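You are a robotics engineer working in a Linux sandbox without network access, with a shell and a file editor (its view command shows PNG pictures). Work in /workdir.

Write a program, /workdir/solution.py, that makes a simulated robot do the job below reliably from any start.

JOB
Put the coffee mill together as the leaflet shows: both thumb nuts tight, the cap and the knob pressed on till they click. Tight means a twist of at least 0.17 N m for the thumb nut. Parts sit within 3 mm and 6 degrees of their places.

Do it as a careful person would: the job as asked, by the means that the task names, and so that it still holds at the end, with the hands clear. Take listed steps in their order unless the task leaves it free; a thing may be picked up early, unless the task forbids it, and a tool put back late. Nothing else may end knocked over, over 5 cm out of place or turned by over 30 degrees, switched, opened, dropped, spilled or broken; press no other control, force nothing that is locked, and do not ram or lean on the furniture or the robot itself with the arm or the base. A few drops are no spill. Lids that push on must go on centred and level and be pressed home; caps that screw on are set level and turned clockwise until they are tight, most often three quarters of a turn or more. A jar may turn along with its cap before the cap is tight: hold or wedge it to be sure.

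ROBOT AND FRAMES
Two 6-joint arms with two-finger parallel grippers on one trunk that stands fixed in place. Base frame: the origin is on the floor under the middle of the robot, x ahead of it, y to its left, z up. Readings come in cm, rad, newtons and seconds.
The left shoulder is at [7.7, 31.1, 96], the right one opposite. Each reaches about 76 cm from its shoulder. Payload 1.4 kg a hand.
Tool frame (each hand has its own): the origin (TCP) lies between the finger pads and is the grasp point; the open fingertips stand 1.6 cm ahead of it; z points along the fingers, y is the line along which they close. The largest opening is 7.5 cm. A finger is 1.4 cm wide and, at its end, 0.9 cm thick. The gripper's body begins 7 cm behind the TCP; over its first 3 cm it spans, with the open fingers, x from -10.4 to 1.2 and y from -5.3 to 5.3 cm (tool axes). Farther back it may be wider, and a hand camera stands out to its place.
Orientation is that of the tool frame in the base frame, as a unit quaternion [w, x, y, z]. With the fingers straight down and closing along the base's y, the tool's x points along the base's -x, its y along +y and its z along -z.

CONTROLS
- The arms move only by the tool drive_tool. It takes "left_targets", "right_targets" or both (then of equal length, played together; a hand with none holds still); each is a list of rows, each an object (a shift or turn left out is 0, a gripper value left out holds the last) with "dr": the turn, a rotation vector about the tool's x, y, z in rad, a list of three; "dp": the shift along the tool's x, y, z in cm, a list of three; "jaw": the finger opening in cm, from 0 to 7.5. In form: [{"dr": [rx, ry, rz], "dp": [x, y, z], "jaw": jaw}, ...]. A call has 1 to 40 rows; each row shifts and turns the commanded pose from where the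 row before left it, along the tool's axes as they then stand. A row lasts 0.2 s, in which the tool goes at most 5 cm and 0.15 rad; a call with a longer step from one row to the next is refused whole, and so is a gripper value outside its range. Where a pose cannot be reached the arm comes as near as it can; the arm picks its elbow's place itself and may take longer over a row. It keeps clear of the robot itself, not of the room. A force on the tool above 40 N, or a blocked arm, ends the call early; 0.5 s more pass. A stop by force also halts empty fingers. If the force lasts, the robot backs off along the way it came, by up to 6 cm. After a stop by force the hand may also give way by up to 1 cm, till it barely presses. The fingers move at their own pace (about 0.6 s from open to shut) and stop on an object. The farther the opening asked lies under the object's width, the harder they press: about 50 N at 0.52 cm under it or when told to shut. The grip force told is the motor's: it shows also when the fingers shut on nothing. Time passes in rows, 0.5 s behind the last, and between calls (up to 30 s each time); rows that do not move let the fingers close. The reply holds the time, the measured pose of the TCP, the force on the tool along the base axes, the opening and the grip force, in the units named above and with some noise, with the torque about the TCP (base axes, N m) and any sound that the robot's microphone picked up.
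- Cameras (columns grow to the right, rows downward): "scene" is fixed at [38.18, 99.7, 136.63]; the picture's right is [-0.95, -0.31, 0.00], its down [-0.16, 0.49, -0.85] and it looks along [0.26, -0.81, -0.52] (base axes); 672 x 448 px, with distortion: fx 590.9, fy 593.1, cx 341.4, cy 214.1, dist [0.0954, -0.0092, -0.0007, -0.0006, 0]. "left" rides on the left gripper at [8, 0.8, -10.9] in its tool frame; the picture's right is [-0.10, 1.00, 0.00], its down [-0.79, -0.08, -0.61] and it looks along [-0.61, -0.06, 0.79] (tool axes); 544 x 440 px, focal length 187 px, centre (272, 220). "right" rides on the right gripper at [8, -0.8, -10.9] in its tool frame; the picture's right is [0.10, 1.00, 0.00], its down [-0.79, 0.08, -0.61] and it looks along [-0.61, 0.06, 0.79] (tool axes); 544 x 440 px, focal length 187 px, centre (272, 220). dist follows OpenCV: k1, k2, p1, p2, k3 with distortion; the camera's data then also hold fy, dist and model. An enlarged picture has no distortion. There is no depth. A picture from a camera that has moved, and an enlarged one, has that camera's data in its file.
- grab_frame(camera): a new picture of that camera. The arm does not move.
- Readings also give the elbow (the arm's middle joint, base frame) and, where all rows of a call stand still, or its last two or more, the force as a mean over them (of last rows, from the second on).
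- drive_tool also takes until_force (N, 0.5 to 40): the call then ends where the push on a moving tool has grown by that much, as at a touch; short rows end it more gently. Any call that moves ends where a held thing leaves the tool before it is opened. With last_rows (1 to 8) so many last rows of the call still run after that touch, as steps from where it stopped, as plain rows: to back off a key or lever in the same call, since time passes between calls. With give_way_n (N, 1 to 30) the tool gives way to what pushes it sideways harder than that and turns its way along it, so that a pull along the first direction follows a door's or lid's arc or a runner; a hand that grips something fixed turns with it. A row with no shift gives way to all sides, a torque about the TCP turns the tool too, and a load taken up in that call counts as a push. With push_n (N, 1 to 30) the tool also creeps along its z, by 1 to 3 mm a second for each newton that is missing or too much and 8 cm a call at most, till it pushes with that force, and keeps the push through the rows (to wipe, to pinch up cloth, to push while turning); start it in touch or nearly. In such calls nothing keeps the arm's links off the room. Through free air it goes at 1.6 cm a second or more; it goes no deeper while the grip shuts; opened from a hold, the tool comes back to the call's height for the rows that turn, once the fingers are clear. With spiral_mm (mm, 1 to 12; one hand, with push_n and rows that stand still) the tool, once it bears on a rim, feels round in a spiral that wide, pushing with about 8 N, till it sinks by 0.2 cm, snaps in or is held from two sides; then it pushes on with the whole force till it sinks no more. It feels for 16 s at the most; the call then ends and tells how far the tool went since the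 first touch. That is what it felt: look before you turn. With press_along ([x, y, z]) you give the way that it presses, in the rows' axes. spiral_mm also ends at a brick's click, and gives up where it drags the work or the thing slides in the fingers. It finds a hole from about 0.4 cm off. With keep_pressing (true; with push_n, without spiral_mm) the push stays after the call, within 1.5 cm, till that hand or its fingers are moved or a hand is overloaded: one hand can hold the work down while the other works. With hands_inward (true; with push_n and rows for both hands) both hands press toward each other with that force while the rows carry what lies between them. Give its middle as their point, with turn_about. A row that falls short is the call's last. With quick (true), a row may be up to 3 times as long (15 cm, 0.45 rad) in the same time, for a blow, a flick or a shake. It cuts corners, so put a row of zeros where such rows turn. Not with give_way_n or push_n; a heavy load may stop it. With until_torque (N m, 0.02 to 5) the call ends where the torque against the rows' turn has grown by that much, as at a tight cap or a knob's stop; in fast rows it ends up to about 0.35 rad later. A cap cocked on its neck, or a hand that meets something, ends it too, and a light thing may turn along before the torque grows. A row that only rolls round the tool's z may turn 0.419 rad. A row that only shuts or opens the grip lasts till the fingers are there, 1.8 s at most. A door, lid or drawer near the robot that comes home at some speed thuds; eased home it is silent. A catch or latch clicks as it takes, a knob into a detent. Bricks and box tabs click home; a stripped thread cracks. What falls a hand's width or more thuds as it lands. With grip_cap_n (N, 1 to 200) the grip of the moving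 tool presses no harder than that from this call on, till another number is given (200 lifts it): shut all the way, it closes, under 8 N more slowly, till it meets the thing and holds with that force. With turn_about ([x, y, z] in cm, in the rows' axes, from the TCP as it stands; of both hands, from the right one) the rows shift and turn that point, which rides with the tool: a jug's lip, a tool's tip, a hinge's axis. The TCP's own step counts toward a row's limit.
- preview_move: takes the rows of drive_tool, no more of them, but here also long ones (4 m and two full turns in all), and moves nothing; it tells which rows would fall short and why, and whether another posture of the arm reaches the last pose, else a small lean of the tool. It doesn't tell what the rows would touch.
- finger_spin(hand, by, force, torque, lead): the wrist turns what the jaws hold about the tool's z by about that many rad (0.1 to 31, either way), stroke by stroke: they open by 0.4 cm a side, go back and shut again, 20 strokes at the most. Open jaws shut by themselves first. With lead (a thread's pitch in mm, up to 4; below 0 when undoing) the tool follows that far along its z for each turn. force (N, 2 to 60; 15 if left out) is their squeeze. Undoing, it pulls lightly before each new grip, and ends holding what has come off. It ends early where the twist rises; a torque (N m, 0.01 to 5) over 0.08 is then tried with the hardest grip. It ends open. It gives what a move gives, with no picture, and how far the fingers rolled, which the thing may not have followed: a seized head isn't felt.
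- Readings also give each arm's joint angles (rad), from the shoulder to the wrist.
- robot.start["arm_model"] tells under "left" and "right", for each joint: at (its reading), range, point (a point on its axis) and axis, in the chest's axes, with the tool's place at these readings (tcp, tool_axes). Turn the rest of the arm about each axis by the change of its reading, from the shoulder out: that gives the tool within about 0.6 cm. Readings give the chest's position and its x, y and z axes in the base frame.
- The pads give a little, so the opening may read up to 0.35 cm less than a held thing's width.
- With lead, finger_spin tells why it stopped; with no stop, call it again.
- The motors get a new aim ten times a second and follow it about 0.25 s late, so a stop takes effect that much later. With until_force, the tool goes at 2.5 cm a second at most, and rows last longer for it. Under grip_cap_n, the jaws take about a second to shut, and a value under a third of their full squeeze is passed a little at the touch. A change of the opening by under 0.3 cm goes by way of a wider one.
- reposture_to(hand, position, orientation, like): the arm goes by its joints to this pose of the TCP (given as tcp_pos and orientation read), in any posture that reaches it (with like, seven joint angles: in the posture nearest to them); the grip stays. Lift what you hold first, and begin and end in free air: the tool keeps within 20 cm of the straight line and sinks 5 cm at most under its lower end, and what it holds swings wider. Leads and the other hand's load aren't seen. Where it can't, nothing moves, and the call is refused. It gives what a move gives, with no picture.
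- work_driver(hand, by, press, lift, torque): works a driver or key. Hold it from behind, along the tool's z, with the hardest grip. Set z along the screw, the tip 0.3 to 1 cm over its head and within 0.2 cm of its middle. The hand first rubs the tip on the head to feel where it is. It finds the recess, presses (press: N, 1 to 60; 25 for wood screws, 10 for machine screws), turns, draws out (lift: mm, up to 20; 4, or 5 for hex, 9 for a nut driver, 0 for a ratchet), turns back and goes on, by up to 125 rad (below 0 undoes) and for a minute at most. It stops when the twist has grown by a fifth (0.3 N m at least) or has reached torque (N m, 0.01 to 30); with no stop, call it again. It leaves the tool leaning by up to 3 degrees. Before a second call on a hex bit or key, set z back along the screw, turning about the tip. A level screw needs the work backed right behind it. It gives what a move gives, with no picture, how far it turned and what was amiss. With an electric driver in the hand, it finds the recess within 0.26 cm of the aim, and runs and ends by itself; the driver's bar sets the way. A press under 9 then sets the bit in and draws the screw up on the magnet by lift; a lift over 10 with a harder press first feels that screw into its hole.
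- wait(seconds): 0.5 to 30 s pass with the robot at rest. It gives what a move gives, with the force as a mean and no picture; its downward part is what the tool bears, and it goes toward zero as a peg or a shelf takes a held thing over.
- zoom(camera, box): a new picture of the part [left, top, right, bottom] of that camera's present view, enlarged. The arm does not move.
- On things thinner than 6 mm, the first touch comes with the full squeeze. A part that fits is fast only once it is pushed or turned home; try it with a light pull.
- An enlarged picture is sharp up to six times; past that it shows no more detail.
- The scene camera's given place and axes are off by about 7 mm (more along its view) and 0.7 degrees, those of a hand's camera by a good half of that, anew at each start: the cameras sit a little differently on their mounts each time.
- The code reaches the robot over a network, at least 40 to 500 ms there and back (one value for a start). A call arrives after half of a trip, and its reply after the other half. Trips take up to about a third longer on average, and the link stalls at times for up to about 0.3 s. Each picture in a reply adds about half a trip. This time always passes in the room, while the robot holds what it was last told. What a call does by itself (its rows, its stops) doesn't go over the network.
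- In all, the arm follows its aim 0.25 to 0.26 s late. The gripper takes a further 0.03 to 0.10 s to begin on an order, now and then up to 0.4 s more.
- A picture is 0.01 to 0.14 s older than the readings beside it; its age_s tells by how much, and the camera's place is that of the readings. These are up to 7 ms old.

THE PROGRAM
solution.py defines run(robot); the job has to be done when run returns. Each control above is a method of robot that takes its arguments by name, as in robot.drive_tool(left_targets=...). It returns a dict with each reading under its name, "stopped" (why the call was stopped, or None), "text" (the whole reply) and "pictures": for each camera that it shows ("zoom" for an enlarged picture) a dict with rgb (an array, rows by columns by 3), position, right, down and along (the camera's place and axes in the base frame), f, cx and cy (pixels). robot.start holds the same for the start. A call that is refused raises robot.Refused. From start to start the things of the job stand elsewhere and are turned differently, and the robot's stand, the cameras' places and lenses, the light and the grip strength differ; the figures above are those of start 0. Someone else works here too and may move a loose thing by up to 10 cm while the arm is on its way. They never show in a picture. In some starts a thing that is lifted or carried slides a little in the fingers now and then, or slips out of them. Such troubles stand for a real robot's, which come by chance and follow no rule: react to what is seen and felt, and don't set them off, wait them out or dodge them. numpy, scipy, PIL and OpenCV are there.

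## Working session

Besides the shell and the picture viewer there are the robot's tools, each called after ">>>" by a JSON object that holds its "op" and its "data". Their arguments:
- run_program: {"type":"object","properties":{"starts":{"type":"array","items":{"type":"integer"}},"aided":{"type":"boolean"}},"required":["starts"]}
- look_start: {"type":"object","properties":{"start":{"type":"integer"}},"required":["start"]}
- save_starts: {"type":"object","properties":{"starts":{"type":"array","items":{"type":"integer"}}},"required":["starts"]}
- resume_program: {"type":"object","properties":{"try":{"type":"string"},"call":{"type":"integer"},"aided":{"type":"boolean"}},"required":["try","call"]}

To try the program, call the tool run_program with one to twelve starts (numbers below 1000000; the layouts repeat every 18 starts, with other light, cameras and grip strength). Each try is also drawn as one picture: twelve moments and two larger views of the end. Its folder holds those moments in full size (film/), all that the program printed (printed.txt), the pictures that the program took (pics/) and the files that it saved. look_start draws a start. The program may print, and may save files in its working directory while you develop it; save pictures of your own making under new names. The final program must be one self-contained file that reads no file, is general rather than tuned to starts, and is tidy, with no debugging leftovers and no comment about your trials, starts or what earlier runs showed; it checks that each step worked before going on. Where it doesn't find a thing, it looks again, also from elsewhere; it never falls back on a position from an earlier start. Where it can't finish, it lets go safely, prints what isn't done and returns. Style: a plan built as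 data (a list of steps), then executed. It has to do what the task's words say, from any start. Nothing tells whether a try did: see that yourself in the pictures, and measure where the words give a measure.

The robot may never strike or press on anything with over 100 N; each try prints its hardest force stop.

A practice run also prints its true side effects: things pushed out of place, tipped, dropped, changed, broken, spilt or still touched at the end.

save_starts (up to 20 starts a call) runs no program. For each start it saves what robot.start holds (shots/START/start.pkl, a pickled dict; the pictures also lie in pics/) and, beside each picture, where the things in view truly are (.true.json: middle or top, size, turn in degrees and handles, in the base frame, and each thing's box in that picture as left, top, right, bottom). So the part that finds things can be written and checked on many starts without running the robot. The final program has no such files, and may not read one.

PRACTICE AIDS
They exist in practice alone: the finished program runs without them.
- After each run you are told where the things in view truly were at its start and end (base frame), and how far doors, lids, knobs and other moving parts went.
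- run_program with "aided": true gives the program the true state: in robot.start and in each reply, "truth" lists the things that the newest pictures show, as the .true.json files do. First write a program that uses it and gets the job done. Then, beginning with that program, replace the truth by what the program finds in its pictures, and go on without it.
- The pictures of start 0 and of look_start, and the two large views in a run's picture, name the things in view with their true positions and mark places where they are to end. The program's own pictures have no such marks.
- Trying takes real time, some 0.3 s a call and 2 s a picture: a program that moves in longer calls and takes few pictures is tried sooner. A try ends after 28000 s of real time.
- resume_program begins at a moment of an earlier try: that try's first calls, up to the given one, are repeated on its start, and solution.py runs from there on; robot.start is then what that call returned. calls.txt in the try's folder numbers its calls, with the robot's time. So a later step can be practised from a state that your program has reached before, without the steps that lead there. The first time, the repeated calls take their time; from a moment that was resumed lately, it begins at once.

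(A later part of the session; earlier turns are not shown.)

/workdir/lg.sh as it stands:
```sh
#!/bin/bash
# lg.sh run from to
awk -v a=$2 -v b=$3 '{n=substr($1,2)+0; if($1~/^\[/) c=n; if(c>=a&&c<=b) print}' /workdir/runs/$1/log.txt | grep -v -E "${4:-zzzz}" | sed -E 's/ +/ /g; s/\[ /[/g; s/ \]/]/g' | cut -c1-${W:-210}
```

```bash
cd /workdir; W=190 ./lg.sh 024_start42 335 700 "learn|orient|Fit" | head -220; cat runs/024_start42/printed.txt | tail -20
```

```text
[335 456s] CHECK hopper True 0.05 0.67 [0.03 -0.04 9.5 -0.09 -0.17 -0.08]
[335 456s] STATE thumb nut 335
[335 456s] === STEP fit thumb nut
[335 456s] route left [[38.0, 33.0, 99.0]] cpu 0.7
[336 463s] play left 9 at [38.46 33.01 99.19] lag [-0.19 0.67 -0.66 0.43 0.14 0.31] sag [0.02 0.02 -0.2 0.06 -0.03 -0.02] F [-0.6 -0.1 -0.3] jaw 7.49
[339 463s] examine thumb nut 0.71 [63.73 44.45 74.5] 0.0 hue [0.19 -0.74]
[339 463s] find thumb nut [63.73 44.45 74.5] cpu 0.9
[340 463s] examine thumb nut 0.71 [63.78 37.96 74.5] -0.0 hue [0.19 -0.69]
[340 463s] find thumb nut [63.78 37.96 74.5] cpu 0.8
[340 463s] pick thumb nut left score 1.33 tilt 50 heads [15. -70.36]
[340 463s] route left [[59.0, 43.0, 81.0]] cpu 0.8
[341 474s] play left 13 at [59.21 43.41 80.69] lag [-0.03 0.75 -0.67 -0.71 0.27 0.35] sag [0.02 0.01 -0.2 0.05 -0.05 -0.02] F [-1.6 -0.2 0.2] jaw 7.49
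[343 474s] examine thumb nut 0.69 [63.64 44.51 74.51] 15.0 hue [0.23 -0.72]
[344 476s] play left 3 at [61.58 43.8 77.83] lag [-0.31 0.7 -0.81 0.02 -0.31 -0.34] sag [0.03 0.01 -0.2 0.04 -0.05 -0.02] F [-1.7 -0.3 0.8] jaw 5.41
[345 478s] play left 4 at [62.63 44.12 76.6] lag [-0.26 0.93 -0.73 0.51 -0.3 -0.35] sag [0.02 0. -0.21 0.07 -0.05 -0.02] F [-2.3 -0.9 0.5] jaw 4.92
[346 478s] play left 1 at [62.36 44.32 76.37] lag [-0.14 1.08 0.22 -0.1 0.11 -0.23] sag [0.02 0.01 -0.21 0.07 -0.05 -0.02] F [0.1 -0.6 1.] jaw 4.92
[347 479s] play left 1 at [62.24 44.23 76.14] lag [-0.13 0.95 0.01 -0.03 -0.34 -0.23] sag [0.02 0.01 -0.21 0.07 -0.05 -0.02] F [-0.2 -0.6 0.1] jaw 4.92
[348 480s] play left 1 at [62.55 44.25 76.41] lag [-0.06 0.97 -0.03 -0.16 -0.09 -0.18] sag [0.02 0.01 -0.21 0.07 -0.05 -0.02] F [-1.4 -0.1 0.6] jaw 4.92
[348 480s] settle True 3 [-0.03 -0.03 -0.08 -0.16 1.26 0.27]
[349 482s] play left 0 at [62.55 44.24 76.4] lag [-0.08 0.96 -0.03 -0.15 -0.14 -0.18] sag [0.02 0.01 -0.21 0.07 -0.05 -0.02] F [0.3 -0.6 0.3] jaw 2.21
[350 483s] play left 3 at [62.65 44.38 78.49] lag [0.02 -0.77 -0.05 1.09 -0.12 -0.15] sag [0.02 0.01 -0.21 0.07 -0.05 -0.02] F [-0.2 0.4 -0.9] jaw 2.21
[351 483s] inspect 0.8037772547311034 inhand [0.13 0.01 -0.15 -0.83 0.16 0.16]
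[351 483s] route right [[30.0, -42.0, 100.0]] cpu 0.7
[352 491s] play right 23 at [29.93 -42. 99.89] lag [-0.17 0.55 -0.75 0.49 -0.3 -0.16] sag [-0.04 0. -0.1 -0.01 -0.02 -0.04] F [0.3 1.3 -0.7] jaw 7.45
[352 491s] route left [[56.0, 20.0, 96.0], [58.0, 12.0, 89.0]] cpu 1.0
[353 497s] play left 19 at [58.19 12.54 89.25] lag [0.32 0.89 -0.9 -0.61 0.53 0.35] sag [0.02 0.01 -0.21 0.1 -0.05 -0.02] F [0.1 -1. -0.4] jaw 2.12
[353 497s] route right [[45.0, -13.0, 98.0]] cpu 0.5
[354 501s] play right 14 at [44.52 -13.45 97.69] lag [0.19 0.8 -0.74 -0.51 -0.68 -0.4] sag [-0.03 -0.02 -0.11 -0.02 -0.01 -0.03] F [-1.3 -0.3 -1.5] jaw 7.45
[358 501s] inspect 0.7697091844947955 inhand [0.25 0.01 -0.15 0.66 -0.38 0.12]
[361 501s] sight {'thumb nut': [0.42, 0.75, 0.44], 'mill': [0.72, 0.61, 0.74]} inhand [0.39 0.01 -0.17 0.51 -0.63 -0.01] part [-5.91 0.07 13.23 0.8 -0.09 44.83] guide [0. 0. 0. 0. 0. 0.]
[361 501s] settle True 0 [-0.02 0.11 -0.41 -0.69 0.42 0.17]
[362 507s] play left 3 at [58.11 12.7 87.77] lag [-0.13 0.67 0.6 -0.58 -0.32 0.34] sag [0.03 0.02 -0.23 0.09 -0.04 -0.02] F [0.9 0.4 0.] jaw 2.12
[365 507s] sight {'thumb nut': [0.5, 0.79], 'mill': [0.73, 0.64, 0.75]} inhand [0.3 0.01 -0.16 0.35 0.26 -0.23] part [-5.91 -0.13 11.8 0.06 0.43 44.73] guide [0. 0. 0. 0. 0. 0.]
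[366 509s] play left 1 at [58.19 12.78 87.56] lag [0.06 0.63 0.04 -0.37 0.35 0.11] sag [0.03 0.01 -0.24 0.09 -0.04 -0.02] F [0.7 -0.2 0.] jaw 2.12
[367 510s] play left 1 at [58.22 12.66 87.65] lag [0.06 0.63 0.03 -0.86 -0.45 0.22] sag [0.03 0.01 -0.24 0.09 -0.04 -0.02] F [-0.5 0.1 -1.1] jaw 2.12
[368 511s] play left 1 at [58.3 12.55 87.72] lag [0.09 0.51 0.15 -0.96 -0.26 0.22] sag [0.03 0.01 -0.24 0.09 -0.04 -0.02] F [-1.6 0.9 0.5] jaw 2.12
[368 511s] settle True 3 [0.03 0. 0.1 0.74 -0.49 0.45]
[369 512s] play left 1 at [58.47 12.36 87.29] lag [-0.02 1.19 -0.17 0.31 -0.26 0.05] sag [0.03 0.01 -0.24 0.09 -0.04 -0.02] F [0.8 -0.7 0.3] jaw 2.12
[370 513s] play left 1 at [58.46 12.39 87.22] lag [-0. 0.58 0.43 -0.31 -0.26 0.05] sag [0.03 0.01 -0.24 0.09 -0.04 -0.02] F [-0.1 0.3 -0.1] jaw 2.12
[371 514s] play left 3 at [58.36 12.38 87.1] lag [0.23 -0.36 0.37 0.47 1.33 0.22] sag [0.03 0.01 -0.24 0.09 -0.04 -0.02] F [2. 1. 1.4] jaw 2.12
[372 517s] play left 9 at [58.21 12.44 87.1] lag [-0.13 0.23 1.38 1.15 1.33 0.01] sag [0.03 0.01 -0.24 0.09 -0.04 -0.02] F [-0.6 -0.8 2.6] jaw 2.12
[372 517s] feed 0.66 [-0.6 -0.8 2.6]
[373 518s] play left 3 at [58.05 12.44 87.72] lag [0.08 -0.81 -1.05 0.77 0.41 -0.58] sag [0.03 0.01 -0.24 0.09 -0.04 -0.02] F [0.1 -0.2 -0.3] jaw 2.12
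[376 518s] sight {'thumb nut': [0.48, 0.77], 'mill': [0.68, 0.66, 0.75]} inhand [0.3 0.01 -0.16 0.08 0.3 -0.23] part [-6.05 -0.18 11.88 -0.16 0.27 45.05] guide [0. 0. 0. 0. 0. 0.]
[377 520s] play left 1 at [58.71 12.61 88.17] lag [0.11 0.73 -0.6 -0.09 -0.42 -0.22] sag [0.03 0.01 -0.24 0.09 -0.04 -0.02] F [-2.6 0.9 -0.6] jaw 2.12
[378 521s] play left 1 at [58.42 12.44 87.85] lag [0.04 0.61 0.9 0.01 -0.57 0.09] sag [0.03 0.01 -0.24 0.09 -0.04 -0.02] F [-0.3 -0.8 0.] jaw 2.12
[379 522s] play left 1 at [58.15 12.69 87.4] lag [0.13 0.66 0.08 0.85 0.16 0.08] sag [0.03 0.01 -0.24 0.09 -0.04 -0.02] F [-1. -0.2 -0.4] jaw 2.12
[380 523s] play left 1 at [58.31 12.53 87.57] lag [0.07 -0.89 0.06 -0.3 -0.51 0.09] sag [0.03 0.01 -0.24 0.09 -0.04 -0.02] F [2.4 -1. -0.3] jaw 2.12
[381 524s] play left 1 at [58.4 12.72 87.62] lag [0.21 -1.15 0.1 -0.22 -0.51 0.37] sag [0.03 0.01 -0.24 0.09 -0.04 -0.02] F [-1. -0.4 -0.7] jaw 2.12
[382 525s] play left 1 at [58.27 12.44 87.82] lag [0.14 -1. 0.03 -0.19 -0.44 0.38] sag [0.03 0.01 -0.24 0.09 -0.04 -0.02] F [0. -0.2 -0.5] jaw 2.12
[383 526s] play left 1 at [58.31 12.46 88.] lag [0.1 -0.69 -0.1 -0.1 0.2 0.35] sag [0.03 0.01 -0.24 0.09 -0.04 -0.02] F [0.1 0.9 -1.] jaw 2.12
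[384 527s] play left 1 at [58.34 12.54 88.03] lag [0.16 -0.68 -0.09 -0.09 0.6 0.35] sag [0.03 0.01 -0.24 0.09 -0.04 -0.02] F [0. -0.2 -1.1] jaw 2.12
[384 527s] settle True 8 [-0.05 0.01 -0.22 0.94 -0.11 -0.22]
[385 528s] play left 1 at [58.23 12.4 87.37] lag [0.01 1.39 -0.16 0.09 0.2 -0.05] sag [0.03 0.01 -0.24 0.09 -0.04 -0.02] F [2.1 -0.7 -0.1] jaw 2.12
[386 529s] play left 1 at [58.22 12.41 87.22] lag [0.03 0.64 -0.02 0.24 0.29 -0.05] sag [0.03 0.01 -0.24 0.09 -0.04 -0.02] F [-0.9 0.1 1.6] jaw 2.12
[387 530s] play left 2 at [58.36 12.53 87.22] lag [0.13 1.29 -0.63 0.77 0.8 -0.61] sag [0.03 0.01 -0.24 0.09 -0.04 -0.02] F [-2.1 0.1 0.6] jaw 2.12
[388 532s] play left 9 at [58.27 12.61 87.2] lag [-0.04 0.29 1.21 1.34 1.26 0.25] sag [0.03 0.01 -0.24 0.09 -0.04 -0.02] F [1.3 -1. 3.3] jaw 2.12
[388 532s] feed 0.76 [1.3 -1. 3.3]
[389 534s] play left 2 at [58.07 12.53 87.66] lag [0.16 -1.06 -0.69 0.32 0.54 0.18] sag [0.03 0.01 -0.24 0.09 -0.04 -0.02] F [2.3 0. -0.8] jaw 2.12
[392 534s] sight {'thumb nut': [0.45, 0.77], 'mill': [0.72, 0.66, 0.77]} inhand [0.29 0.01 -0.16 -0.03 0.46 -0.34] part [-5.85 -0.06 11.69 -0.35 0.3 44.95] guide [0. 0. 0. 0. 0. 0.]
[393 536s] play left 1 at [58.43 12.51 87.95] lag [0.19 -0.87 -0.57 -0.48 0.47 0.18] sag [0.03 0.01 -0.24 0.09 -0.04 -0.02] F [-0.1 0.8 -1.1] jaw 2.12
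[394 537s] play left 1 at [58.57 12.4 88.08] lag [0.18 -0.9 -0.47 -0.03 -0.11 0.07] sag [0.03 0.01 -0.24 0.09 -0.04 -0.02] F [0.2 0.2 -1.2] jaw 2.12
[395 538s] play left 1 at [58.13 12.46 87.69] lag [0.17 -0.25 -0.79 0.73 -0.11 -0.18] sag [0.03 0.01 -0.24 0.09 -0.04 -0.02] F [-1.6 -0.5 -0.4] jaw 2.12
[396 538s] play left 1 at [58.46 12.42 87.9] lag [0.19 -0.23 -0.74 -0.05 0.43 0.27] sag [0.03 0.01 -0.24 0.09 -0.04 -0.02] F [-0.4 -0.6 -1.7] jaw 2.12
[397 539s] play left 1 at [58.37 12.48 87.83] lag [0.21 -0.23 -0.79 0.53 0.41 0.38] sag [0.03 0.01 -0.24 0.09 -0.04 -0.02] F [1.2 -0.3 -0.1] jaw 2.12
[397 539s] settle True 5 [-0.03 -0.01 -0.01 0.32 0.52 -0.04]
[398 540s] play left 1 at [58.28 12.57 87.51] lag [0.26 1.44 -0.64 0.14 0.3 0.38] sag [0.03 0.01 -0.24 0.09 -0.04 -0.02] F [-1.3 0.2 0.2] jaw 2.12
[399 541s] play left 1 at [58.2 12.57 87.38] lag [-0.07 0.67 0.24 -0.22 0.1 0.25] sag [0.03 0.01 -0.24 0.09 -0.04 -0.02] F [0.5 0.3 -0.6] jaw 2.12
[400 542s] play left 3 at [58.39 12.46 87.23] lag [0.15 1.45 -0.75 -0.05 -0.23 -0.4] sag [0.03 0.01 -0.24 0.09 -0.04 -0.02] F [-1.9 0.5 0.2] jaw 2.12
[401 545s] play left 9 at [58.31 12.59 87.21] lag [-0.03 0.28 1.33 1.09 1.16 0.23] sag [0.03 0.01 -0.24 0.09 -0.04 -0.02] F [2.3 0.5 2.6] jaw 2.12
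[401 545s] feed 0.77 [2.3 0.5 2.6]
[402 546s] play left 2 at [58.1 12.44 87.46] lag [0.08 -1.02 -1.15 0.8 0.19 0.15] sag [0.03 0.01 -0.24 0.09 -0.04 -0.02] F [-1.4 -0.2 -0.8] jaw 2.12
[405 546s] sight {'thumb nut': [0.57, 0.76], 'mill': [0.72, 0.64, 0.76]} inhand [0.65 -0.01 -0.22 -1.76 0.6 0.02] part [-5.61 0.19 11.33 -1.66 -0.84 45.45] guide [0. 0. 0. 0. 0. 0.]
[406 548s] play left 1 at [58.24 12.84 88.39] lag [0.14 -0.53 -1.26 1.18 0.42 -0.3] sag [0.03 0.01 -0.24 0.09 -0.04 -0.02] F [-1.3 -0.4 -0.5] jaw 2.12
[407 549s] play left 1 at [58.06 12.86 88.32] lag [0.13 1.06 -1. 0.49 0.33 0.18] sag [0.03 0.01 -0.24 0.09 -0.04 -0.02] F [-2.1 1.1 0.3] jaw 2.12
[408 550s] play left 1 at [58.23 12.79 87.87] lag [0.07 0.9 -0.84 -0.29 0.19 0.19] sag [0.03 0.01 -0.24 0.09 -0.04 -0.02] F [-2.6 0.8 0.] jaw 2.12
[409 551s] play left 1 at [58.27 12.94 87.89] lag [0.16 1. -0.97 0.89 0.19 -0.17] sag [0.03 0.01 -0.24 0.09 -0.04 -0.02] F [1.3 0.3 -1.3] jaw 2.12
[410 552s] play left 1 at [58.18 12.81 87.86] lag [0.07 0.97 -0.95 0.97 -0.7 -0.28] sag [0.03 0.01 -0.24 0.09 -0.04 -0.02] F [-0.1 -0.1 -0.9] jaw 2.12
[411 553s] play left 1 at [58.04 12.86 87.82] lag [0.13 0.75 -0.48 0.2 -0.51 0.24] sag [0.03 0.01 -0.24 0.09 -0.04 -0.02] F [2.1 0.8 -1.] jaw 2.12
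[412 554s] play left 1 at [58.17 12.86 87.79] lag [0.11 0.68 -0.46 0.31 -0.73 -0.26] sag [0.03 0.01 -0.24 0.09 -0.04 -0.02] F [-0.6 0.3 0.7] jaw 2.12
[413 554s] play left 1 at [58.02 13.02 87.86] lag [0.26 -0.73 -0.39 -0.24 -0.53 0.51] sag [0.03 0.01 -0.24 0.09 -0.04 -0.02] F [1.9 -0.2 -0.8] jaw 2.12
[413 554s] settle False 8 [0.13 -0.2 0.08 0.42 -0.45 -0.29]
[414 555s] play left 1 at [58.04 12.95 87.77] lag [0.2 1.48 -0.18 -0.27 -0.53 0.45] sag [0.03 0.01 -0.24 0.09 -0.04 -0.02] F [0.4 -1. -1.1] jaw 2.12
[415 556s] play left 1 at [57.91 12.84 87.69] lag [-0.08 0.71 0.09 -0.14 -0.36 0.45] sag [0.03 0.01 -0.24 0.09 -0.04 -0.02] F [1.8 0.2 -0.6] jaw 2.12
[416 558s] play left 3 at [58.22 12.95 87.39] lag [0.26 1.35 -0.86 -0.24 0.37 -0.] sag [0.03 0.01 -0.24 0.09 -0.04 -0.02] F [-0.2 0.8 0.2] jaw 2.12
[417 560s] play left 9 at [58.05 12.95 87.19] lag [-0.11 0.18 1.29 0.91 0.66 0.4] sag [0.03 0.01 -0.24 0.09 -0.04 -0.02] F [2.8 -1.1 2.] jaw 2.12
[417 560s] feed 0.63 [2.8 -1.1 2.]
[418 561s] play left 3 at [58. 12.96 87.61] lag [0.18 -0.99 -1.16 1. -0.47 0.01] sag [0.03 0.01 -0.24 0.09 -0.04 -0.02] F [-0.2 0. -2.] jaw 2.12
[421 561s] sight {'thumb nut': [0.49, 0.75], 'mill': [0.75, 0.64, 0.77]} inhand [0.68 -0.01 -0.25 0.28 0.08 0.26] part [-5.99 -0.13 11.52 0.14 0.26 45.61] guide [0. 0. 0. 0. 0. 0.]
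[422 564s] play left 1 at [58.19 12.88 88.24] lag [0.2 -0.82 -0.79 0.3 -0.4 -0.29] sag [0.03 0.01 -0.24 0.09 -0.04 -0.02] F [-0.7 0.2 -0.7] jaw 2.12
[423 564s] play left 1 at [58.55 12.83 88.37] lag [0.2 1. -0.78 0.14 -0.41 -0.29] sag [0.03 0.01 -0.24 0.09 -0.04 -0.02] F [-0.6 -0.6 -0.2] jaw 2.12
[424 565s] play left 1 at [58.29 12.89 88.07] lag [0.21 1.03 0.76 0.02 -0.4 -0.3] sag [0.03 0.01 -0.24 0.09 -0.04 -0.02] F [1.5 0.1 -0.2] jaw 2.12
[424 565s] settle True 3 [-0.02 -0.02 -0.11 -0.33 0.33 -0.18]
[425 566s] play left 1 at [57.96 12.87 87.17] lag [0.17 1.54 0.35 -0.1 -0.28 -0.18] sag [0.03 0.01 -0.24 0.09 -0.04 -0.02] F [-1.5 1.1 1.] jaw 2.12
[426 567s] play left 1 at [58. 12.93 87.2] lag [0.01 0.64 0.43 -0.25 -0.28 -0.18] sag [0.03 0.01 -0.24 0.09 -0.04 -0.02] F [1.4 0.5 0.7] jaw 2.12
[427 568s] play left 2 at [58.33 12.9 87.25] lag [-0.17 1.42 -0.79 -0.35 -0.57 -0.09] sag [0.03 0.01 -0.24 0.09 -0.04 -0.02] F [-1.6 0.6 -1.] jaw 2.12
[428 571s] play left 9 at [58.2 12.88 87.21] lag [-0.18 0.71 0.44 1.82 0.77 0.34] sag [0.03 0.01 -0.24 0.09 -0.04 -0.02] F [2.7 -0.9 2.1] jaw 2.12
[428 571s] feed 0.65 [2.7 -0.9 2.1]
[429 572s] play left 3 at [58.03 12.97 87.7] lag [-0.12 0.52 -0.92 0.39 -0.36 0.23] sag [0.03 0.01 -0.24 0.09 -0.04 -0.02] F [1.8 -0.2 -0.6] jaw 2.12
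[432 572s] sight {'thumb nut': [0.53, 0.76], 'mill': [0.73, 0.6, 0.77]} inhand [0.69 -0.01 -0.25 0.38 0.56 0.37] part [-5.96 -0.1 11.59 -0.13 0.66 45.22] guide [0. 0. 0. 0. 0. 0.]
[433 574s] play left 1 at [58.12 12.88 87.77] lag [-0.11 0.45 -1.13 0.32 -0.61 -0.32] sag [0.03 0.01 -0.24 0.09 -0.04 -0.02] F [0. -0.1 -0.9] jaw 2.12
[434 575s] play left 1 at [58.36 12.77 88.13] lag [-0.12 0.32 -0.59 0.13 -0.68 -0.32] sag [0.03 0.01 -0.24 0.09 -0.04 -0.02] F [-2.1 0.9 -1.] jaw 2.12
[435 576s] play left 1 at [58.18 12.8 88.04] lag [-0.06 0.5 0.38 0.23 -0.26 -0.09] sag [0.03 0.01 -0.24 0.09 -0.04 -0.02] F [1.8 0.2 0.2] jaw 2.12
[435 576s] settle True 3 [0.04 -0. -0.09 0.19 -0.52 0.58]
[436 577s] play left 1 at [57.85 12.68 87.21] lag [-0.19 1.46 -0.52 0.59 -0.37 -0.1] sag [0.03 0.01 -0.24 0.09 -0.04 -0.02] F [1. -0.2 1.4] jaw 2.12
[437 578s] play left 1 at [57.87 12.77 87.19] lag [0.1 0.58 0.5 -0.3 -0.27 -0.1] sag [0.03 0.01 -0.24 0.09 -0.04 -0.02] F [-0.3 -0.2 0.8] jaw 2.12
[438 579s] play left 2 at [58.09 12.72 87.17] lag [0.1 -0.46 0.9 -0.71 0.76 0.22] sag [0.03 0.01 -0.24 0.09 -0.04 -0.02] F [1.6 -0.9 0.6] jaw 2.12
[439 581s] play left 9 at [58.04 12.86 87.17] lag [-0.02 0.51 0.82 1.3 1.45 0.31] sag [0.03 0.01 -0.24 0.09 -0.04 -0.02] F [2.6 -0.5 2.9] jaw 2.12
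[439 581s] feed 0.60 [2.6 -0.5 2.9]
[440 583s] play left 3 at [57.93 12.89 87.73] lag [0.16 -0.97 -0.88 0.35 0.22 0.07] sag [0.03 0.01 -0.24 0.09 -0.04 -0.02] F [0. -0.1 -1.] jaw 2.12
[443 583s] sight {'thumb nut': [0.51, 0.74], 'mill': [0.75, 0.62, 0.76]} inhand [0.69 -0.01 -0.25 0.42 0.55 0.43] part [-6.03 -0.22 11.6 -0.09 0.68 45.4] guide [0. 0. 0. 0. 0. 0.]
[444 585s] play left 1 at [58.37 13.05 88.2] lag [0.23 -0.82 -0.77 -0.28 0.09 0.07] sag [0.03 0.01 -0.24 0.09 -0.04 -0.02] F [1.3 -0.7 -0.3] jaw 2.12
[445 586s] play left 1 at [58.66 12.93 88.32] lag [0.22 0.88 -0.7 0.62 -0.56 0.1] sag [0.03 0.01 -0.24 0.09 -0.04 -0.02] F [-1.6 0.2 -0.1] jaw 2.12
[446 587s] play left 1 at [58.23 12.77 88.19] lag [0.12 1.06 -0.58 0.53 -0.59 -0.27] sag [0.03 0.01 -0.24 0.09 -0.04 -0.02] F [-1.1 -0.1 -0.5] jaw 2.12
[447 588s] play left 1 at [58.22 12.88 88.08] lag [0.11 1.06 -0.64 0.53 0.19 0.27] sag [0.03 0.01 -0.24 0.09 -0.04 -0.02] F [-0.3 -0.5 -0.5] jaw 2.12
[447 588s] settle True 4 [-0.01 0.04 -0.11 -0.25 -0.48 -0.39]
[448 589s] play left 1 at [58.11 12.96 87.22] lag [0.16 1.28 -0.49 0.43 0.3 0.26] sag [0.03 0.01 -0.24 0.09 -0.04 -0.02] F [-1.5 0.9 0.9] jaw 2.12
[449 590s] play left 1 at [58.1 12.92 87.19] lag [-0.1 0.76 0.23 -0.08 0.06 0.21] sag [0.03 0.01 -0.24 0.09 -0.04 -0.02] F [0.4 -0.5 0.6] jaw 2.12
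[450 591s] play left 2 at [58.37 12.72 87.08] lag [-0.09 0.78 0.9 0.31 0.58 -0.32] sag [0.03 0.01 -0.24 0.09 -0.04 -0.02] F [0.5 -0.1 2.9] jaw 2.12
[451 592s] play left 2 at [58.36 12.77 87.12] lag [0.2 1.06 0.42 1.79 1.27 -0.32] sag [0.03 0.01 -0.24 0.09 -0.04 -0.02] F [1.4 0.2 2.6] jaw 2.12
[452 594s] play left 9 at [58.09 12.9 87.11] lag [-0.08 0.62 0.48 1.88 1.46 0.13] sag [0.03 0.01 -0.24 0.09 -0.04 -0.02] F [1.5 -0.7 2.2] jaw 2.12
[452 594s] feed 0.55 [1.5 -0.7 2.2]
[453 596s] play left 3 at [58.04 12.98 87.93] lag [0.13 -0.28 -1.96 1.69 0.2 -0.44] sag [0.03 0.01 -0.24 0.09 -0.04 -0.02] F [0. -0.4 -1.2] jaw 2.12
[453 596s] PRINT fit thumb nut: the thumb nut does not go in
[453 596s] STATE thumb nut 453
[453 596s] === STEP fit thumb nut
[453 596s] route left [[58.0, 13.0, 89.0]] cpu 0.6
[454 598s] play left 3 at [57.73 12.86 89.18] lag [0.33 -0.92 0.59 -0.41 0.61 0.34] sag [0.03 0.01 -0.24 0.09 -0.04 -0.02] F [1.2 0.9 0.4] jaw 2.12
[456 598s] inspect 0.7387847608959978 inhand [0.72 -0.01 -0.25 -0.29 0.49 0.73]
[459 598s] sight {'thumb nut': [0.58, 0.73, 0.43], 'mill': [0.71, 0.55, 0.76]} inhand [0.54 -0.01 -0.22 0.05 0.01 0.81] part [-6.26 -0.12 13.15 0.01 0.05 60.48] guide [0. 0. 0. 0. 0. 0.]
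[460 602s] play left 1 at [57.57 12.55 88.77] lag [0.16 1.08 -0.25 -0.25 0.19 0.22] sag [0.04 0. -0.24 0.1 -0.02 -0.01] F [-2. 0.5 0.1] jaw 2.12
[461 603s] play left 1 at [57.76 12.54 88.77] lag [-0.12 1.01 -0.31 -0.4 -0.03 0.22] sag [0.04 0. -0.24 0.1 -0.02 -0.01] F [-0.6 -0.6 -0.3] jaw 2.12
[461 603s] settle True 2 [0.04 0.02 0.12 -0.45 0.3 -0.48]
[462 604s] play left 2 at [57.99 12.5 88.3] lag [-0.17 0.97 -0.27 -0.14 -0.28 -0.12] sag [0.04 0. -0.24 0.1 -0.02 -0.01] F [-1.4 0.3 0.2] jaw 2.12
[465 604s] sight {'thumb nut': [0.63, 0.74], 'mill': [0.73, 0.63, 0.76]} inhand [0.72 -0.01 -0.25 -0.47 -0.19 0.96] part [-5.85 0.34 12.23 -0.08 -0.5 59.9] guide [0. 0. 0. 0. 0. 0.]
[466 606s] play left 1 at [57.67 12.71 87.82] lag [-0.14 1.02 0.26 -0.16 0.35 -0.39] sag [0.04 0.01 -0.24 0.13 -0.01 -0.] F [1.5 0.7 0.6] jaw 2.12
[467 607s] play left 1 at [57.65 12.72 87.5] lag [-0.14 0.7 0.13 -0.66 0.35 -0.28] sag [0.04 0.01 -0.24 0.13 -0.01 -0.] F [0.4 -0.2 -0.1] jaw 2.12
[468 608s] play left 1 at [57.77 12.67 87.55] lag [-0.19 -1.11 0.1 -0.61 0.18 -0.04] sag [0.04 0.01 -0.24 0.13 -0.01 -0.] F [-0.3 0.3 -0.3] jaw 2.12
[469 609s] play left 1 at [57.85 12.71 87.74] lag [-0.16 -1.38 0.19 -0.63 0.17 -0.04] sag [0.04 0.01 -0.24 0.13 -0.01 -0.] F [0.1 0.1 -1.7] jaw 2.12
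[470 610s] play left 1 at [58.02 12.63 88.43] lag [-0.22 -0.89 0.06 -0.13 -0.12 0.18] sag [0.04 0.01 -0.24 0.13 -0.01 -0.] F [2.2 -0.5 -1.] jaw 2.12
[471 610s] play left 1 at [57.86 12.84 88.24] lag [-0.1 0.97 0.13 0.13 -0.04 0.28] sag [0.04 0.01 -0.24 0.13 -0.01 -0.] F [-0.8 0.2 -0.3] jaw 2.12
[472 611s] play left 1 at [57.78 12.81 87.57] lag [-0.06 0.57 0.18 -0.65 -0.32 -0.05] sag [0.04 0.01 -0.24 0.13 -0.01 -0.] F [0.2 -0.2 -0.3] jaw 2.12
[473 612s] play left 1 at [57.8 12.59 87.66] lag [-0.17 -0.85 -0.36 0.23 -0.57 -0.58] sag [0.04 0.01 -0.24 0.13 -0.01 -0.] F [0.5 -0.2 -0.4] jaw 2.12
[473 612s] settle False 8 [0.03 0.1 0.3 -0.31 0.13 0.21]
[474 613s] play left 1 at [57.9 12.6 87.48] lag [-0.15 1.12 -0.15 0.35 -0.52 -0.4] sag [0.04 0.01 -0.24 0.13 -0.01 -0.] F [-1.6 -0.3 0.7] jaw 2.12
[475 614s] play left 1 at [57.85 12.51 87.22] lag [-0.03 0.51 0.02 0.32 -0.52 -0.46] sag [0.04 0.01 -0.24 0.13 -0.01 -0.] F [1.3 0. 2.1] jaw 2.12
[476 615s] play left 2 at [57.94 12.63 87.18] lag [-0.14 1.21 -0.07 1.16 -0.21 0.29] sag [0.04 0.01 -0.24 0.13 -0.01 -0.] F [0.1 0.5 1.] jaw 2.12
[477 618s] play left 9 at [57.76 12.67 87.19] lag [-0.13 0.43 0.99 2.12 0.78 0.33] sag [0.04 0.01 -0.24 0.13 -0.01 -0.] F [1.8 -1.5 1.2] jaw 2.12
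[477 618s] feed 0.62 [1.8 -1.5 1.2]
[478 619s] play left 3 at [57.63 12.64 87.96] lag [0.11 -0.58 -1.43 1.3 0.49 0.04] sag [0.04 0.01 -0.24 0.13 -0.01 -0.] F [0.7 0. -1.3] jaw 2.12
[481 619s] sight {'thumb nut': [0.62, 0.76], 'mill': [0.69, 0.63, 0.77]} inhand [0.73 -0.02 -0.25 -0.37 0.09 1.02] part [-5.92 -0.03 11.9 -0.27 -0.27 59.85] guide [0. 0. 0. 0. 0. 0.]
[482 621s] play left 1 at [58.25 12.68 88.64] lag [0.09 -0.41 -0.76 -0.26 0.19 -0.06] sag [0.04 0.01 -0.24 0.13 -0.01 -0.] F [0.9 -0.1 -0.6] jaw 2.12
[483 622s] play left 1 at [57.99 12.59 88.45] lag [0.01 1.15 -0.75 0.65 -0.38 -0.34] sag [0.04 0.01 -0.24 0.13 -0.01 -0.] F [-1.7 0.6 0.4] jaw 2.12
[484 623s] play left 1 at [57.98 12.71 88.08] lag [0.04 1.14 -0.66 0.86 0.16 -0.23] sag [0.04 0.01 -0.24 0.13 -0.01 -0.] F [-0.8 0.2 -0.1] jaw 2.12
[485 624s] play left 1 at [57.92 12.69 88.04] lag [-0. 1.16 -0.69 1.02 -0.44 -0.12] sag [0.04 0.01 -0.24 0.13 -0.01 -0.] F [0.7 1.2 -0.1] jaw 2.12
[486 625s] play left 1 at [57.86 12.64 88.06] lag [-0.02 1.22 -0.77 1.06 -0.45 0.36] sag [0.04 0.01 -0.24 0.13 -0.01 -0.] F [0.2 -0.2 1.2] jaw 2.12
[486 625s] settle True 5 [-0.03 0.05 -0.09 -0.34 -0.28 -0.33]
[487 626s] play left 1 at [57.74 12.82 87.27] lag [0.1 1.55 -0.68 0.85 -0.32 0.23] sag [0.04 0.01 -0.24 0.13 -0.01 -0.] F [-1.2 -0.6 0.7] jaw 2.12
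[488 626s] play left 1 at [57.77 12.86 87.27] lag [0. 0.69 0.22 0.13 -0.12 0.36] sag [0.04 0.01 -0.24 0.13 -0.01 -0.] F [0.2 -0.4 1.1] jaw 2.12
[489 628s] play left 2 at [58.05 12.61 87.17] lag [0.13 1.06 0.72 0.41 -0.02 -0.08] sag [0.04 0.01 -0.24 0.13 -0.01 -0.] F [0. -0.9 3.5] jaw 2.12
[490 629s] play left 2 at [58.06 12.69 87.17] lag [-0.02 1.11 0.48 1.81 0.8 0.15] sag [0.04 0.01 -0.24 0.13 -0.01 -0.] F [0.5 -0.1 2.8] jaw 2.12
[491 631s] play left 9 at [57.79 12.65 87.21] lag [-0.16 0.51 0.85 2.4 0.61 0.24] sag [0.04 0.01 -0.24 0.13 -0.01 -0.] F [2.1 -1. 2.6] jaw 2.12
[491 631s] feed 0.64 [2.1 -1. 2.6]
[492 632s] play left 3 at [57.64 12.78 87.59] lag [-0.11 -1.22 -0.8 0.55 0.28 0.06] sag [0.04 0.01 -0.24 0.13 -0.01 -0.] F [-0.1 0.2 -1.5] jaw 2.12
[495 632s] sight {'thumb nut': [0.56, 0.68], 'mill': [0.71, 0.62, 0.77]} inhand [0.81 -0.02 -0.29 1.4 0.24 1.08] part [-5.89 -0.07 11.39 0.52 1.33 60.02] guide [0. 0. 0. 0. 0. 0.]
[496 635s] play left 1 at [57.95 12.77 88.36] lag [-0.06 -0.94 -0.66 -0.57 0.23 -0.07] sag [0.04 0.01 -0.24 0.13 -0.01 -0.] F [0.4 -0.2 -0.8] jaw 2.12
[497 636s] play left 1 at [58.05 12.64 88.41] lag [-0.11 0.97 -0.54 -0.28 -0.3 0.05] sag [0.04 0.01 -0.24 0.13 -0.01 -0.] F [-2.1 0.7 0.] jaw 2.12
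[498 636s] play left 1 at [57.98 12.82 88.01] lag [-0.17 0.97 -0.52 -0.28 -0.6 0.7] sag [0.04 0.01 -0.24 0.13 -0.01 -0.] F [0. -0.3 -0.2] jaw 2.12
[499 637s] play left 1 at [57.93 12.73 87.94] lag [-0.18 0.87 -0.52 -0.17 -0.7 0.47] sag [0.04 0.01 -0.24 0.13 -0.01 -0.] F [-1.1 0.7 -0.8] jaw 2.12
[499 637s] settle True 4 [-0.05 0.02 0.03 -0.03 -0.92 0.07]
[500 638s] play left 1 at [57.98 12.72 87.35] lag [-0.15 1.17 -0.55 0.4 -0.49 0.36] sag [0.04 0.01 -0.24 0.13 -0.01 -0.] F [-0.6 0.1 0.6] jaw 2.12
[501 639s] play left 1 at [57.91 12.74 87.16] lag [0.04 0.62 0.03 0.15 -0.49 0.07] sag [0.04 0.01 -0.24 0.13 -0.01 -0.] F [0.1 -0.6 1.4] jaw 2.12
[502 640s] play left 2 at [57.98 12.72 87.14] lag [0.2 -0.39 0.21 0.85 0.72 -0.61] sag [0.04 0.01 -0.24 0.13 -0.01 -0.] F [1.8 -0.1 0.9] jaw 2.12
[503 643s] play left 9 at [57.82 12.72 87.09] lag [-0.11 0.2 1.25 2.08 0.84 0.29] sag [0.04 0.01 -0.24 0.13 -0.01 -0.] F [1.3 -1.5 2.4] jaw 2.12
[503 643s] feed 0.52 [1.3 -1.5 2.4]
[504 644s] play left 3 at [57.7 12.85 87.9] lag [0.16 -0.89 -0.77 0.48 0.19 -0.01] sag [0.04 0.01 -0.24 0.13 -0.01 -0.] F [0.6 -1.1 -0.7] jaw 2.12
[507 644s] sight {'thumb nut': [0.58, 0.69], 'mill': [0.71, 0.67, 0.77]} inhand [0.99 -0.05 -0.34 2.17 0.32 1.21] part [-5.95 0.18 11.76 0.84 2.03 60.28] guide [0. 0. 0. 0. 0. 0.]
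[508 646s] play left 1 at [57.49 12.62 87.97] lag [-0.43 -0.9 0.65 -0.36 -0.51 -0.01] sag [0.04 0.01 -0.24 0.13 -0.01 -0.] F [1.4 -0.5 -0.7] jaw 2.12
[509 647s] play left 1 at [57.5 13.09 87.91] lag [-0.34 -0.6 -0.18 0.27 -0.4 -0.01] sag [0.04 0.01 -0.24 0.13 -0.01 -0.] F [1.2 0.1 -1.7] jaw 2.12
[510 648s] play left 1 at [57.67 13.13 88.02] lag [-0.24 -0.61 -0.14 -0.4 -0.55 -0.12] sag [0.04 0.01 -0.24 0.13 -0.01 -0.] F [0.5 0.1 -0.7] jaw 2.12
[511 649s] play left 1 at [57.66 13.07 88.1] lag [-0.24 -0.55 -0.14 -0.36 -0.72 -0.01] sag [0.04 0.01 -0.24 0.13 -0.01 -0.] F [2.9 -1.3 0.1] jaw 2.12
[512 650s] play left 1 at [57.67 13. 88.1] lag [-0.21 0.78 -0.11 -0.23 -0.54 0.11] sag [0.04 0.01 -0.24 0.13 -0.01 -0.] F [0.1 -0.3 -0.2] jaw 2.12
[512 650s] settle True 5 [-0.07 0.03 -0.16 0.14 0.27 0.27]
[513 651s] play left 1 at [57.54 13.01 87.18] lag [-0.21 1.03 -0.16 -0.04 -0.42 -0.01] sag [0.04 0.01 -0.24 0.13 -0.01 -0.] F [-0.5 -0.1 0.2] jaw 2.12
[514 652s] play left 1 at [57.52 12.96 87.11] lag [-0.02 0.6 0.33 -0.1 -0.43 -0.01] sag [0.04 0.01 -0.24 0.13 -0.01 -0.] F [0.6 -0.7 -0.6] jaw 2.12
[515 653s] play left 2 at [57.65 12.95 87.07] lag [0.18 1. 0.69 0.11 0.86 -0.04] sag [0.04 0.01 -0.24 0.13 -0.01 -0.] F [1. 0.4 1.8] jaw 2.12
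[516 655s] play left 9 at [57.52 13.08 87.07] lag [-0.05 0.51 0.66 2.7 0.91 0.14] sag [0.04 0.01 -0.24 0.13 -0.01 -0.] F [1.7 -0.3 3.1] jaw 2.12
[516 655s] feed 0.50 [1.7 -0.3 3.1]
[517 656s] play left 3 at [57.56 13.05 87.95] lag [0.12 -0.95 -0.63 0.62 0.25 -0.15] sag [0.04 0.01 -0.24 0.13 -0.01 -0.] F [1.6 0.3 -1.5] jaw 2.12
[520 656s] sight {'thumb nut': [0.5, 0.68], 'mill': [0.74, 0.67, 0.77]} inhand [1.07 -0.03 -0.32 0.35 -0.23 1.32] part [-6.09 0.07 11.87 0.38 0.18 59.89] guide [0. 0. 0. 0. 0. 0.]
[521 659s] play left 1 at [57.88 13.16 88.2] lag [0.12 -0.87 -0.56 -0.17 0.06 -0.13] sag [0.04 0.01 -0.24 0.13 -0.01 -0.] F [-0.3 0.5 -1.4] jaw 2.12
[522 660s] play left 1 at [57.87 13.14 88.19] lag [0.1 0.78 -0.29 0.34 -0.55 -0.08] sag [0.04 0.01 -0.24 0.13 -0.01 -0.] F [-1.3 -0.4 -1.5] jaw 2.12
[523 660s] play left 1 at [57.75 13.15 87.9] lag [0.1 0.51 -0.27 0.44 -0.79 -0.08] sag [0.04 0.01 -0.24 0.13 -0.01 -0.] F [-0.9 0.6 -0.6] jaw 2.12
[524 661s] play left 1 at [57.73 13.13 87.92] lag [0.12 0.54 -0.35 0.53 -0.8 -0.08] sag [0.04 0.01 -0.24 0.13 -0.01 -0.] F [0.8 0. 0.4] jaw 2.12
[524 661s] settle True 4 [-0.01 -0.03 0.07 -0.59 -0.59 -0.07]
[525 662s] play left 1 at [57.57 13.09 87.32] lag [0.1 1.06 -0.32 0.41 -0.62 -0.08] sag [0.04 0.01 -0.24 0.13 -0.01 -0.] F [-0.2 0.1 1.] jaw 2.12
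[526 663s] play left 1 at [57.56 13.12 87.27] lag [-0.04 0.58 0.51 -0.38 -0.65 -0.08] sag [0.04 0.01 -0.24 0.13 -0.01 -0.] F [-0.3 0.8 -0.3] jaw 2.12
[527 664s] play left 2 at [57.76 13.04 87.11] lag [-0.14 0.93 1.22 -0.7 -0.13 0.46] sag [0.04 0.01 -0.24 0.13 -0.01 -0.] F [0.8 -0.1 1.7] jaw 2.12
[528 665s] play left 2 at [57.87 12.99 87.1] lag [0.13 0.95 0.68 0.58 0.64 -0.04] sag [0.04 0.01 -0.24 0.13 -0.01 -0.] F [0. 1.7 3.4] jaw 2.12
[529 668s] play left 9 at [57.75 13.02 87.08] lag [-0.16 0.22 1.08 2.68 0.85 0.45] sag [0.04 0.01 -0.24 0.13 -0.01 -0.] F [1.7 -0.3 2.5] jaw 2.12
[529 668s] feed 0.51 [1.7 -0.3 2.5]
[530 669s] play left 3 at [57.48 13.2 87.79] lag [-0.13 -0.77 -1.27 0.95 0.15 0.22] sag [0.04 0.01 -0.24 0.13 -0.01 -0.] F [1.5 0. -1.4] jaw 2.12
[533 669s] sight {'thumb nut': [0.5, 0.7], 'mill': [0.71, 0.69, 0.77]} inhand [0.96 -0.06 -0.27 -1.32 0.53 1.43] part [-5.94 -0.2 11.77 -1.14 -0.85 59.94] guide [0. 0. 0. 0. 0. 0.]
[534 671s] play left 1 at [58.04 13.18 88.31] lag [0.23 -0.72 -0.49 -0.71 0.14 0.23] sag [0.04 0.01 -0.24 0.13 -0.01 -0.] F [-0.5 -0.1 -1.1] jaw 2.12
[535 672s] play left 1 at [57.79 12.87 88.17] lag [0.22 0.91 -0.5 0.61 0.13 -0.07] sag [0.04 0.01 -0.24 0.13 -0.01 -0.] F [-0.4 1.1 -0.5] jaw 2.12
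[536 673s] play left 1 at [57.68 12.78 87.94] lag [0.11 0.93 -0.46 0.61 -0.09 -0.01] sag [0.04 0.01 -0.24 0.13 -0.01 -0.] F [-1.4 0.9 0.1] jaw 2.12
[537 674s] play left 1 at [57.65 12.88 87.88] lag [-0.06 0.86 -0.39 0.4 -0.07 0.54] sag [0.04 0.01 -0.24 0.13 -0.01 -0.] F [-1.8 0.6 0.3] jaw 2.12
[537 674s] settle True 4 [0.04 -0. 0.09 -0.03 0.12 -0.34]
[538 675s] play left 1 at [57.51 12.86 87.22] lag [-0.07 1.17 -0.38 0.39 -0.06 0.14] sag [0.04 0.01 -0.24 0.13 -0.01 -0.] F [-0.8 0.5 1.9] jaw 2.12
[539 676s] play left 1 at [57.49 12.78 87.22] lag [0.01 0.73 0.21 0.05 -0.07 0.14] sag [0.04 0.01 -0.24 0.13 -0.01 -0.] F [0.1 0.2 1.2] jaw 2.12
[540 677s] play left 2 at [57.59 12.76 87.23] lag [-0.21 1.45 -0.9 0.63 -0.32 -0.45] sag [0.04 0.01 -0.24 0.13 -0.01 -0.] F [-1.7 0.4 0.1] jaw 2.12
[541 679s] play left 9 at [57.49 12.92 87.19] lag [-0.09 0.37 1.19 1.53 0.81 0.35] sag [0.04 0.01 -0.24 0.13 -0.01 -0.] F [1.3 -1.1 2.2] jaw 2.12
[541 679s] feed 0.60 [1.3 -1.1 2.2]
[542 680s] play left 3 at [57.39 12.73 87.6] lag [0.02 -1.22 -0.76 0.38 0.35 0.24] sag [0.04 0.01 -0.24 0.13 -0.01 -0.] F [-0.9 -0.8 -1.8] jaw 2.12
[545 680s] sight {'thumb nut': [0.59, 0.68], 'mill': [0.7, 0.68, 0.77]} inhand [1.05 -0.02 -0.34 1.82 -0.35 1.45] part [-5.87 -0.07 11.34 1.25 1.36 59.8] guide [0. 0. 0. 0. 0. 0.]
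[546 683s] play left 1 at [57.85 12.77 88.92] lag [-0.52 -0.33 -0.66 -0.1 -0.85 0.07] sag [0.04 0.01 -0.24 0.13 -0.01 -0.] F [1.4 -0.6 -0.3] jaw 2.12
[547 684s] play left 1 at [57.96 13.42 88.8] lag [-0.12 1.39 -0.57 -0. -0.43 0.18] sag [0.04 0.01 -0.24 0.13 -0.01 -0.] F [-2.6 -0.9 -0.3] jaw 2.12
[548 685s] play left 1 at [57.62 13.46 87.56] lag [0.24 0.91 -0.44 -0.06 0.15 0.17] sag [0.04 0.01 -0.24 0.13 -0.01 -0.] F [0.6 0.2 0.5] jaw 2.12
[549 686s] play left 1 at [57.6 13.03 87.76] lag [0.15 -0.92 -0.56 -0.32 0.14 0.18] sag [0.04 0.01 -0.24 0.13 -0.01 -0.] F [0.3 -0.7 -0.7] jaw 2.12
[550 686s] play left 1 at [57.74 13.09 88.27] lag [0.14 -0.7 -0.54 -0.29 0.22 0.34] sag [0.04 0.01 -0.24 0.13 -0.01 -0.] F [0.1 0.5 0.1] jaw 2.12
fit thumb nut: the thumb nut does not go in
fit thumb nut: the thumb nut does not go in
tighten thumb nut: the part slipped out of the left hand
                 ~~~~~~~~~~~~~~~~~~~~~~~~~~~~~~~~~~~~~~~~~~~~~~~~~~~~~~~~^~~~~~~~~~~~~~
ZeroDivisionError: float division by zero
```

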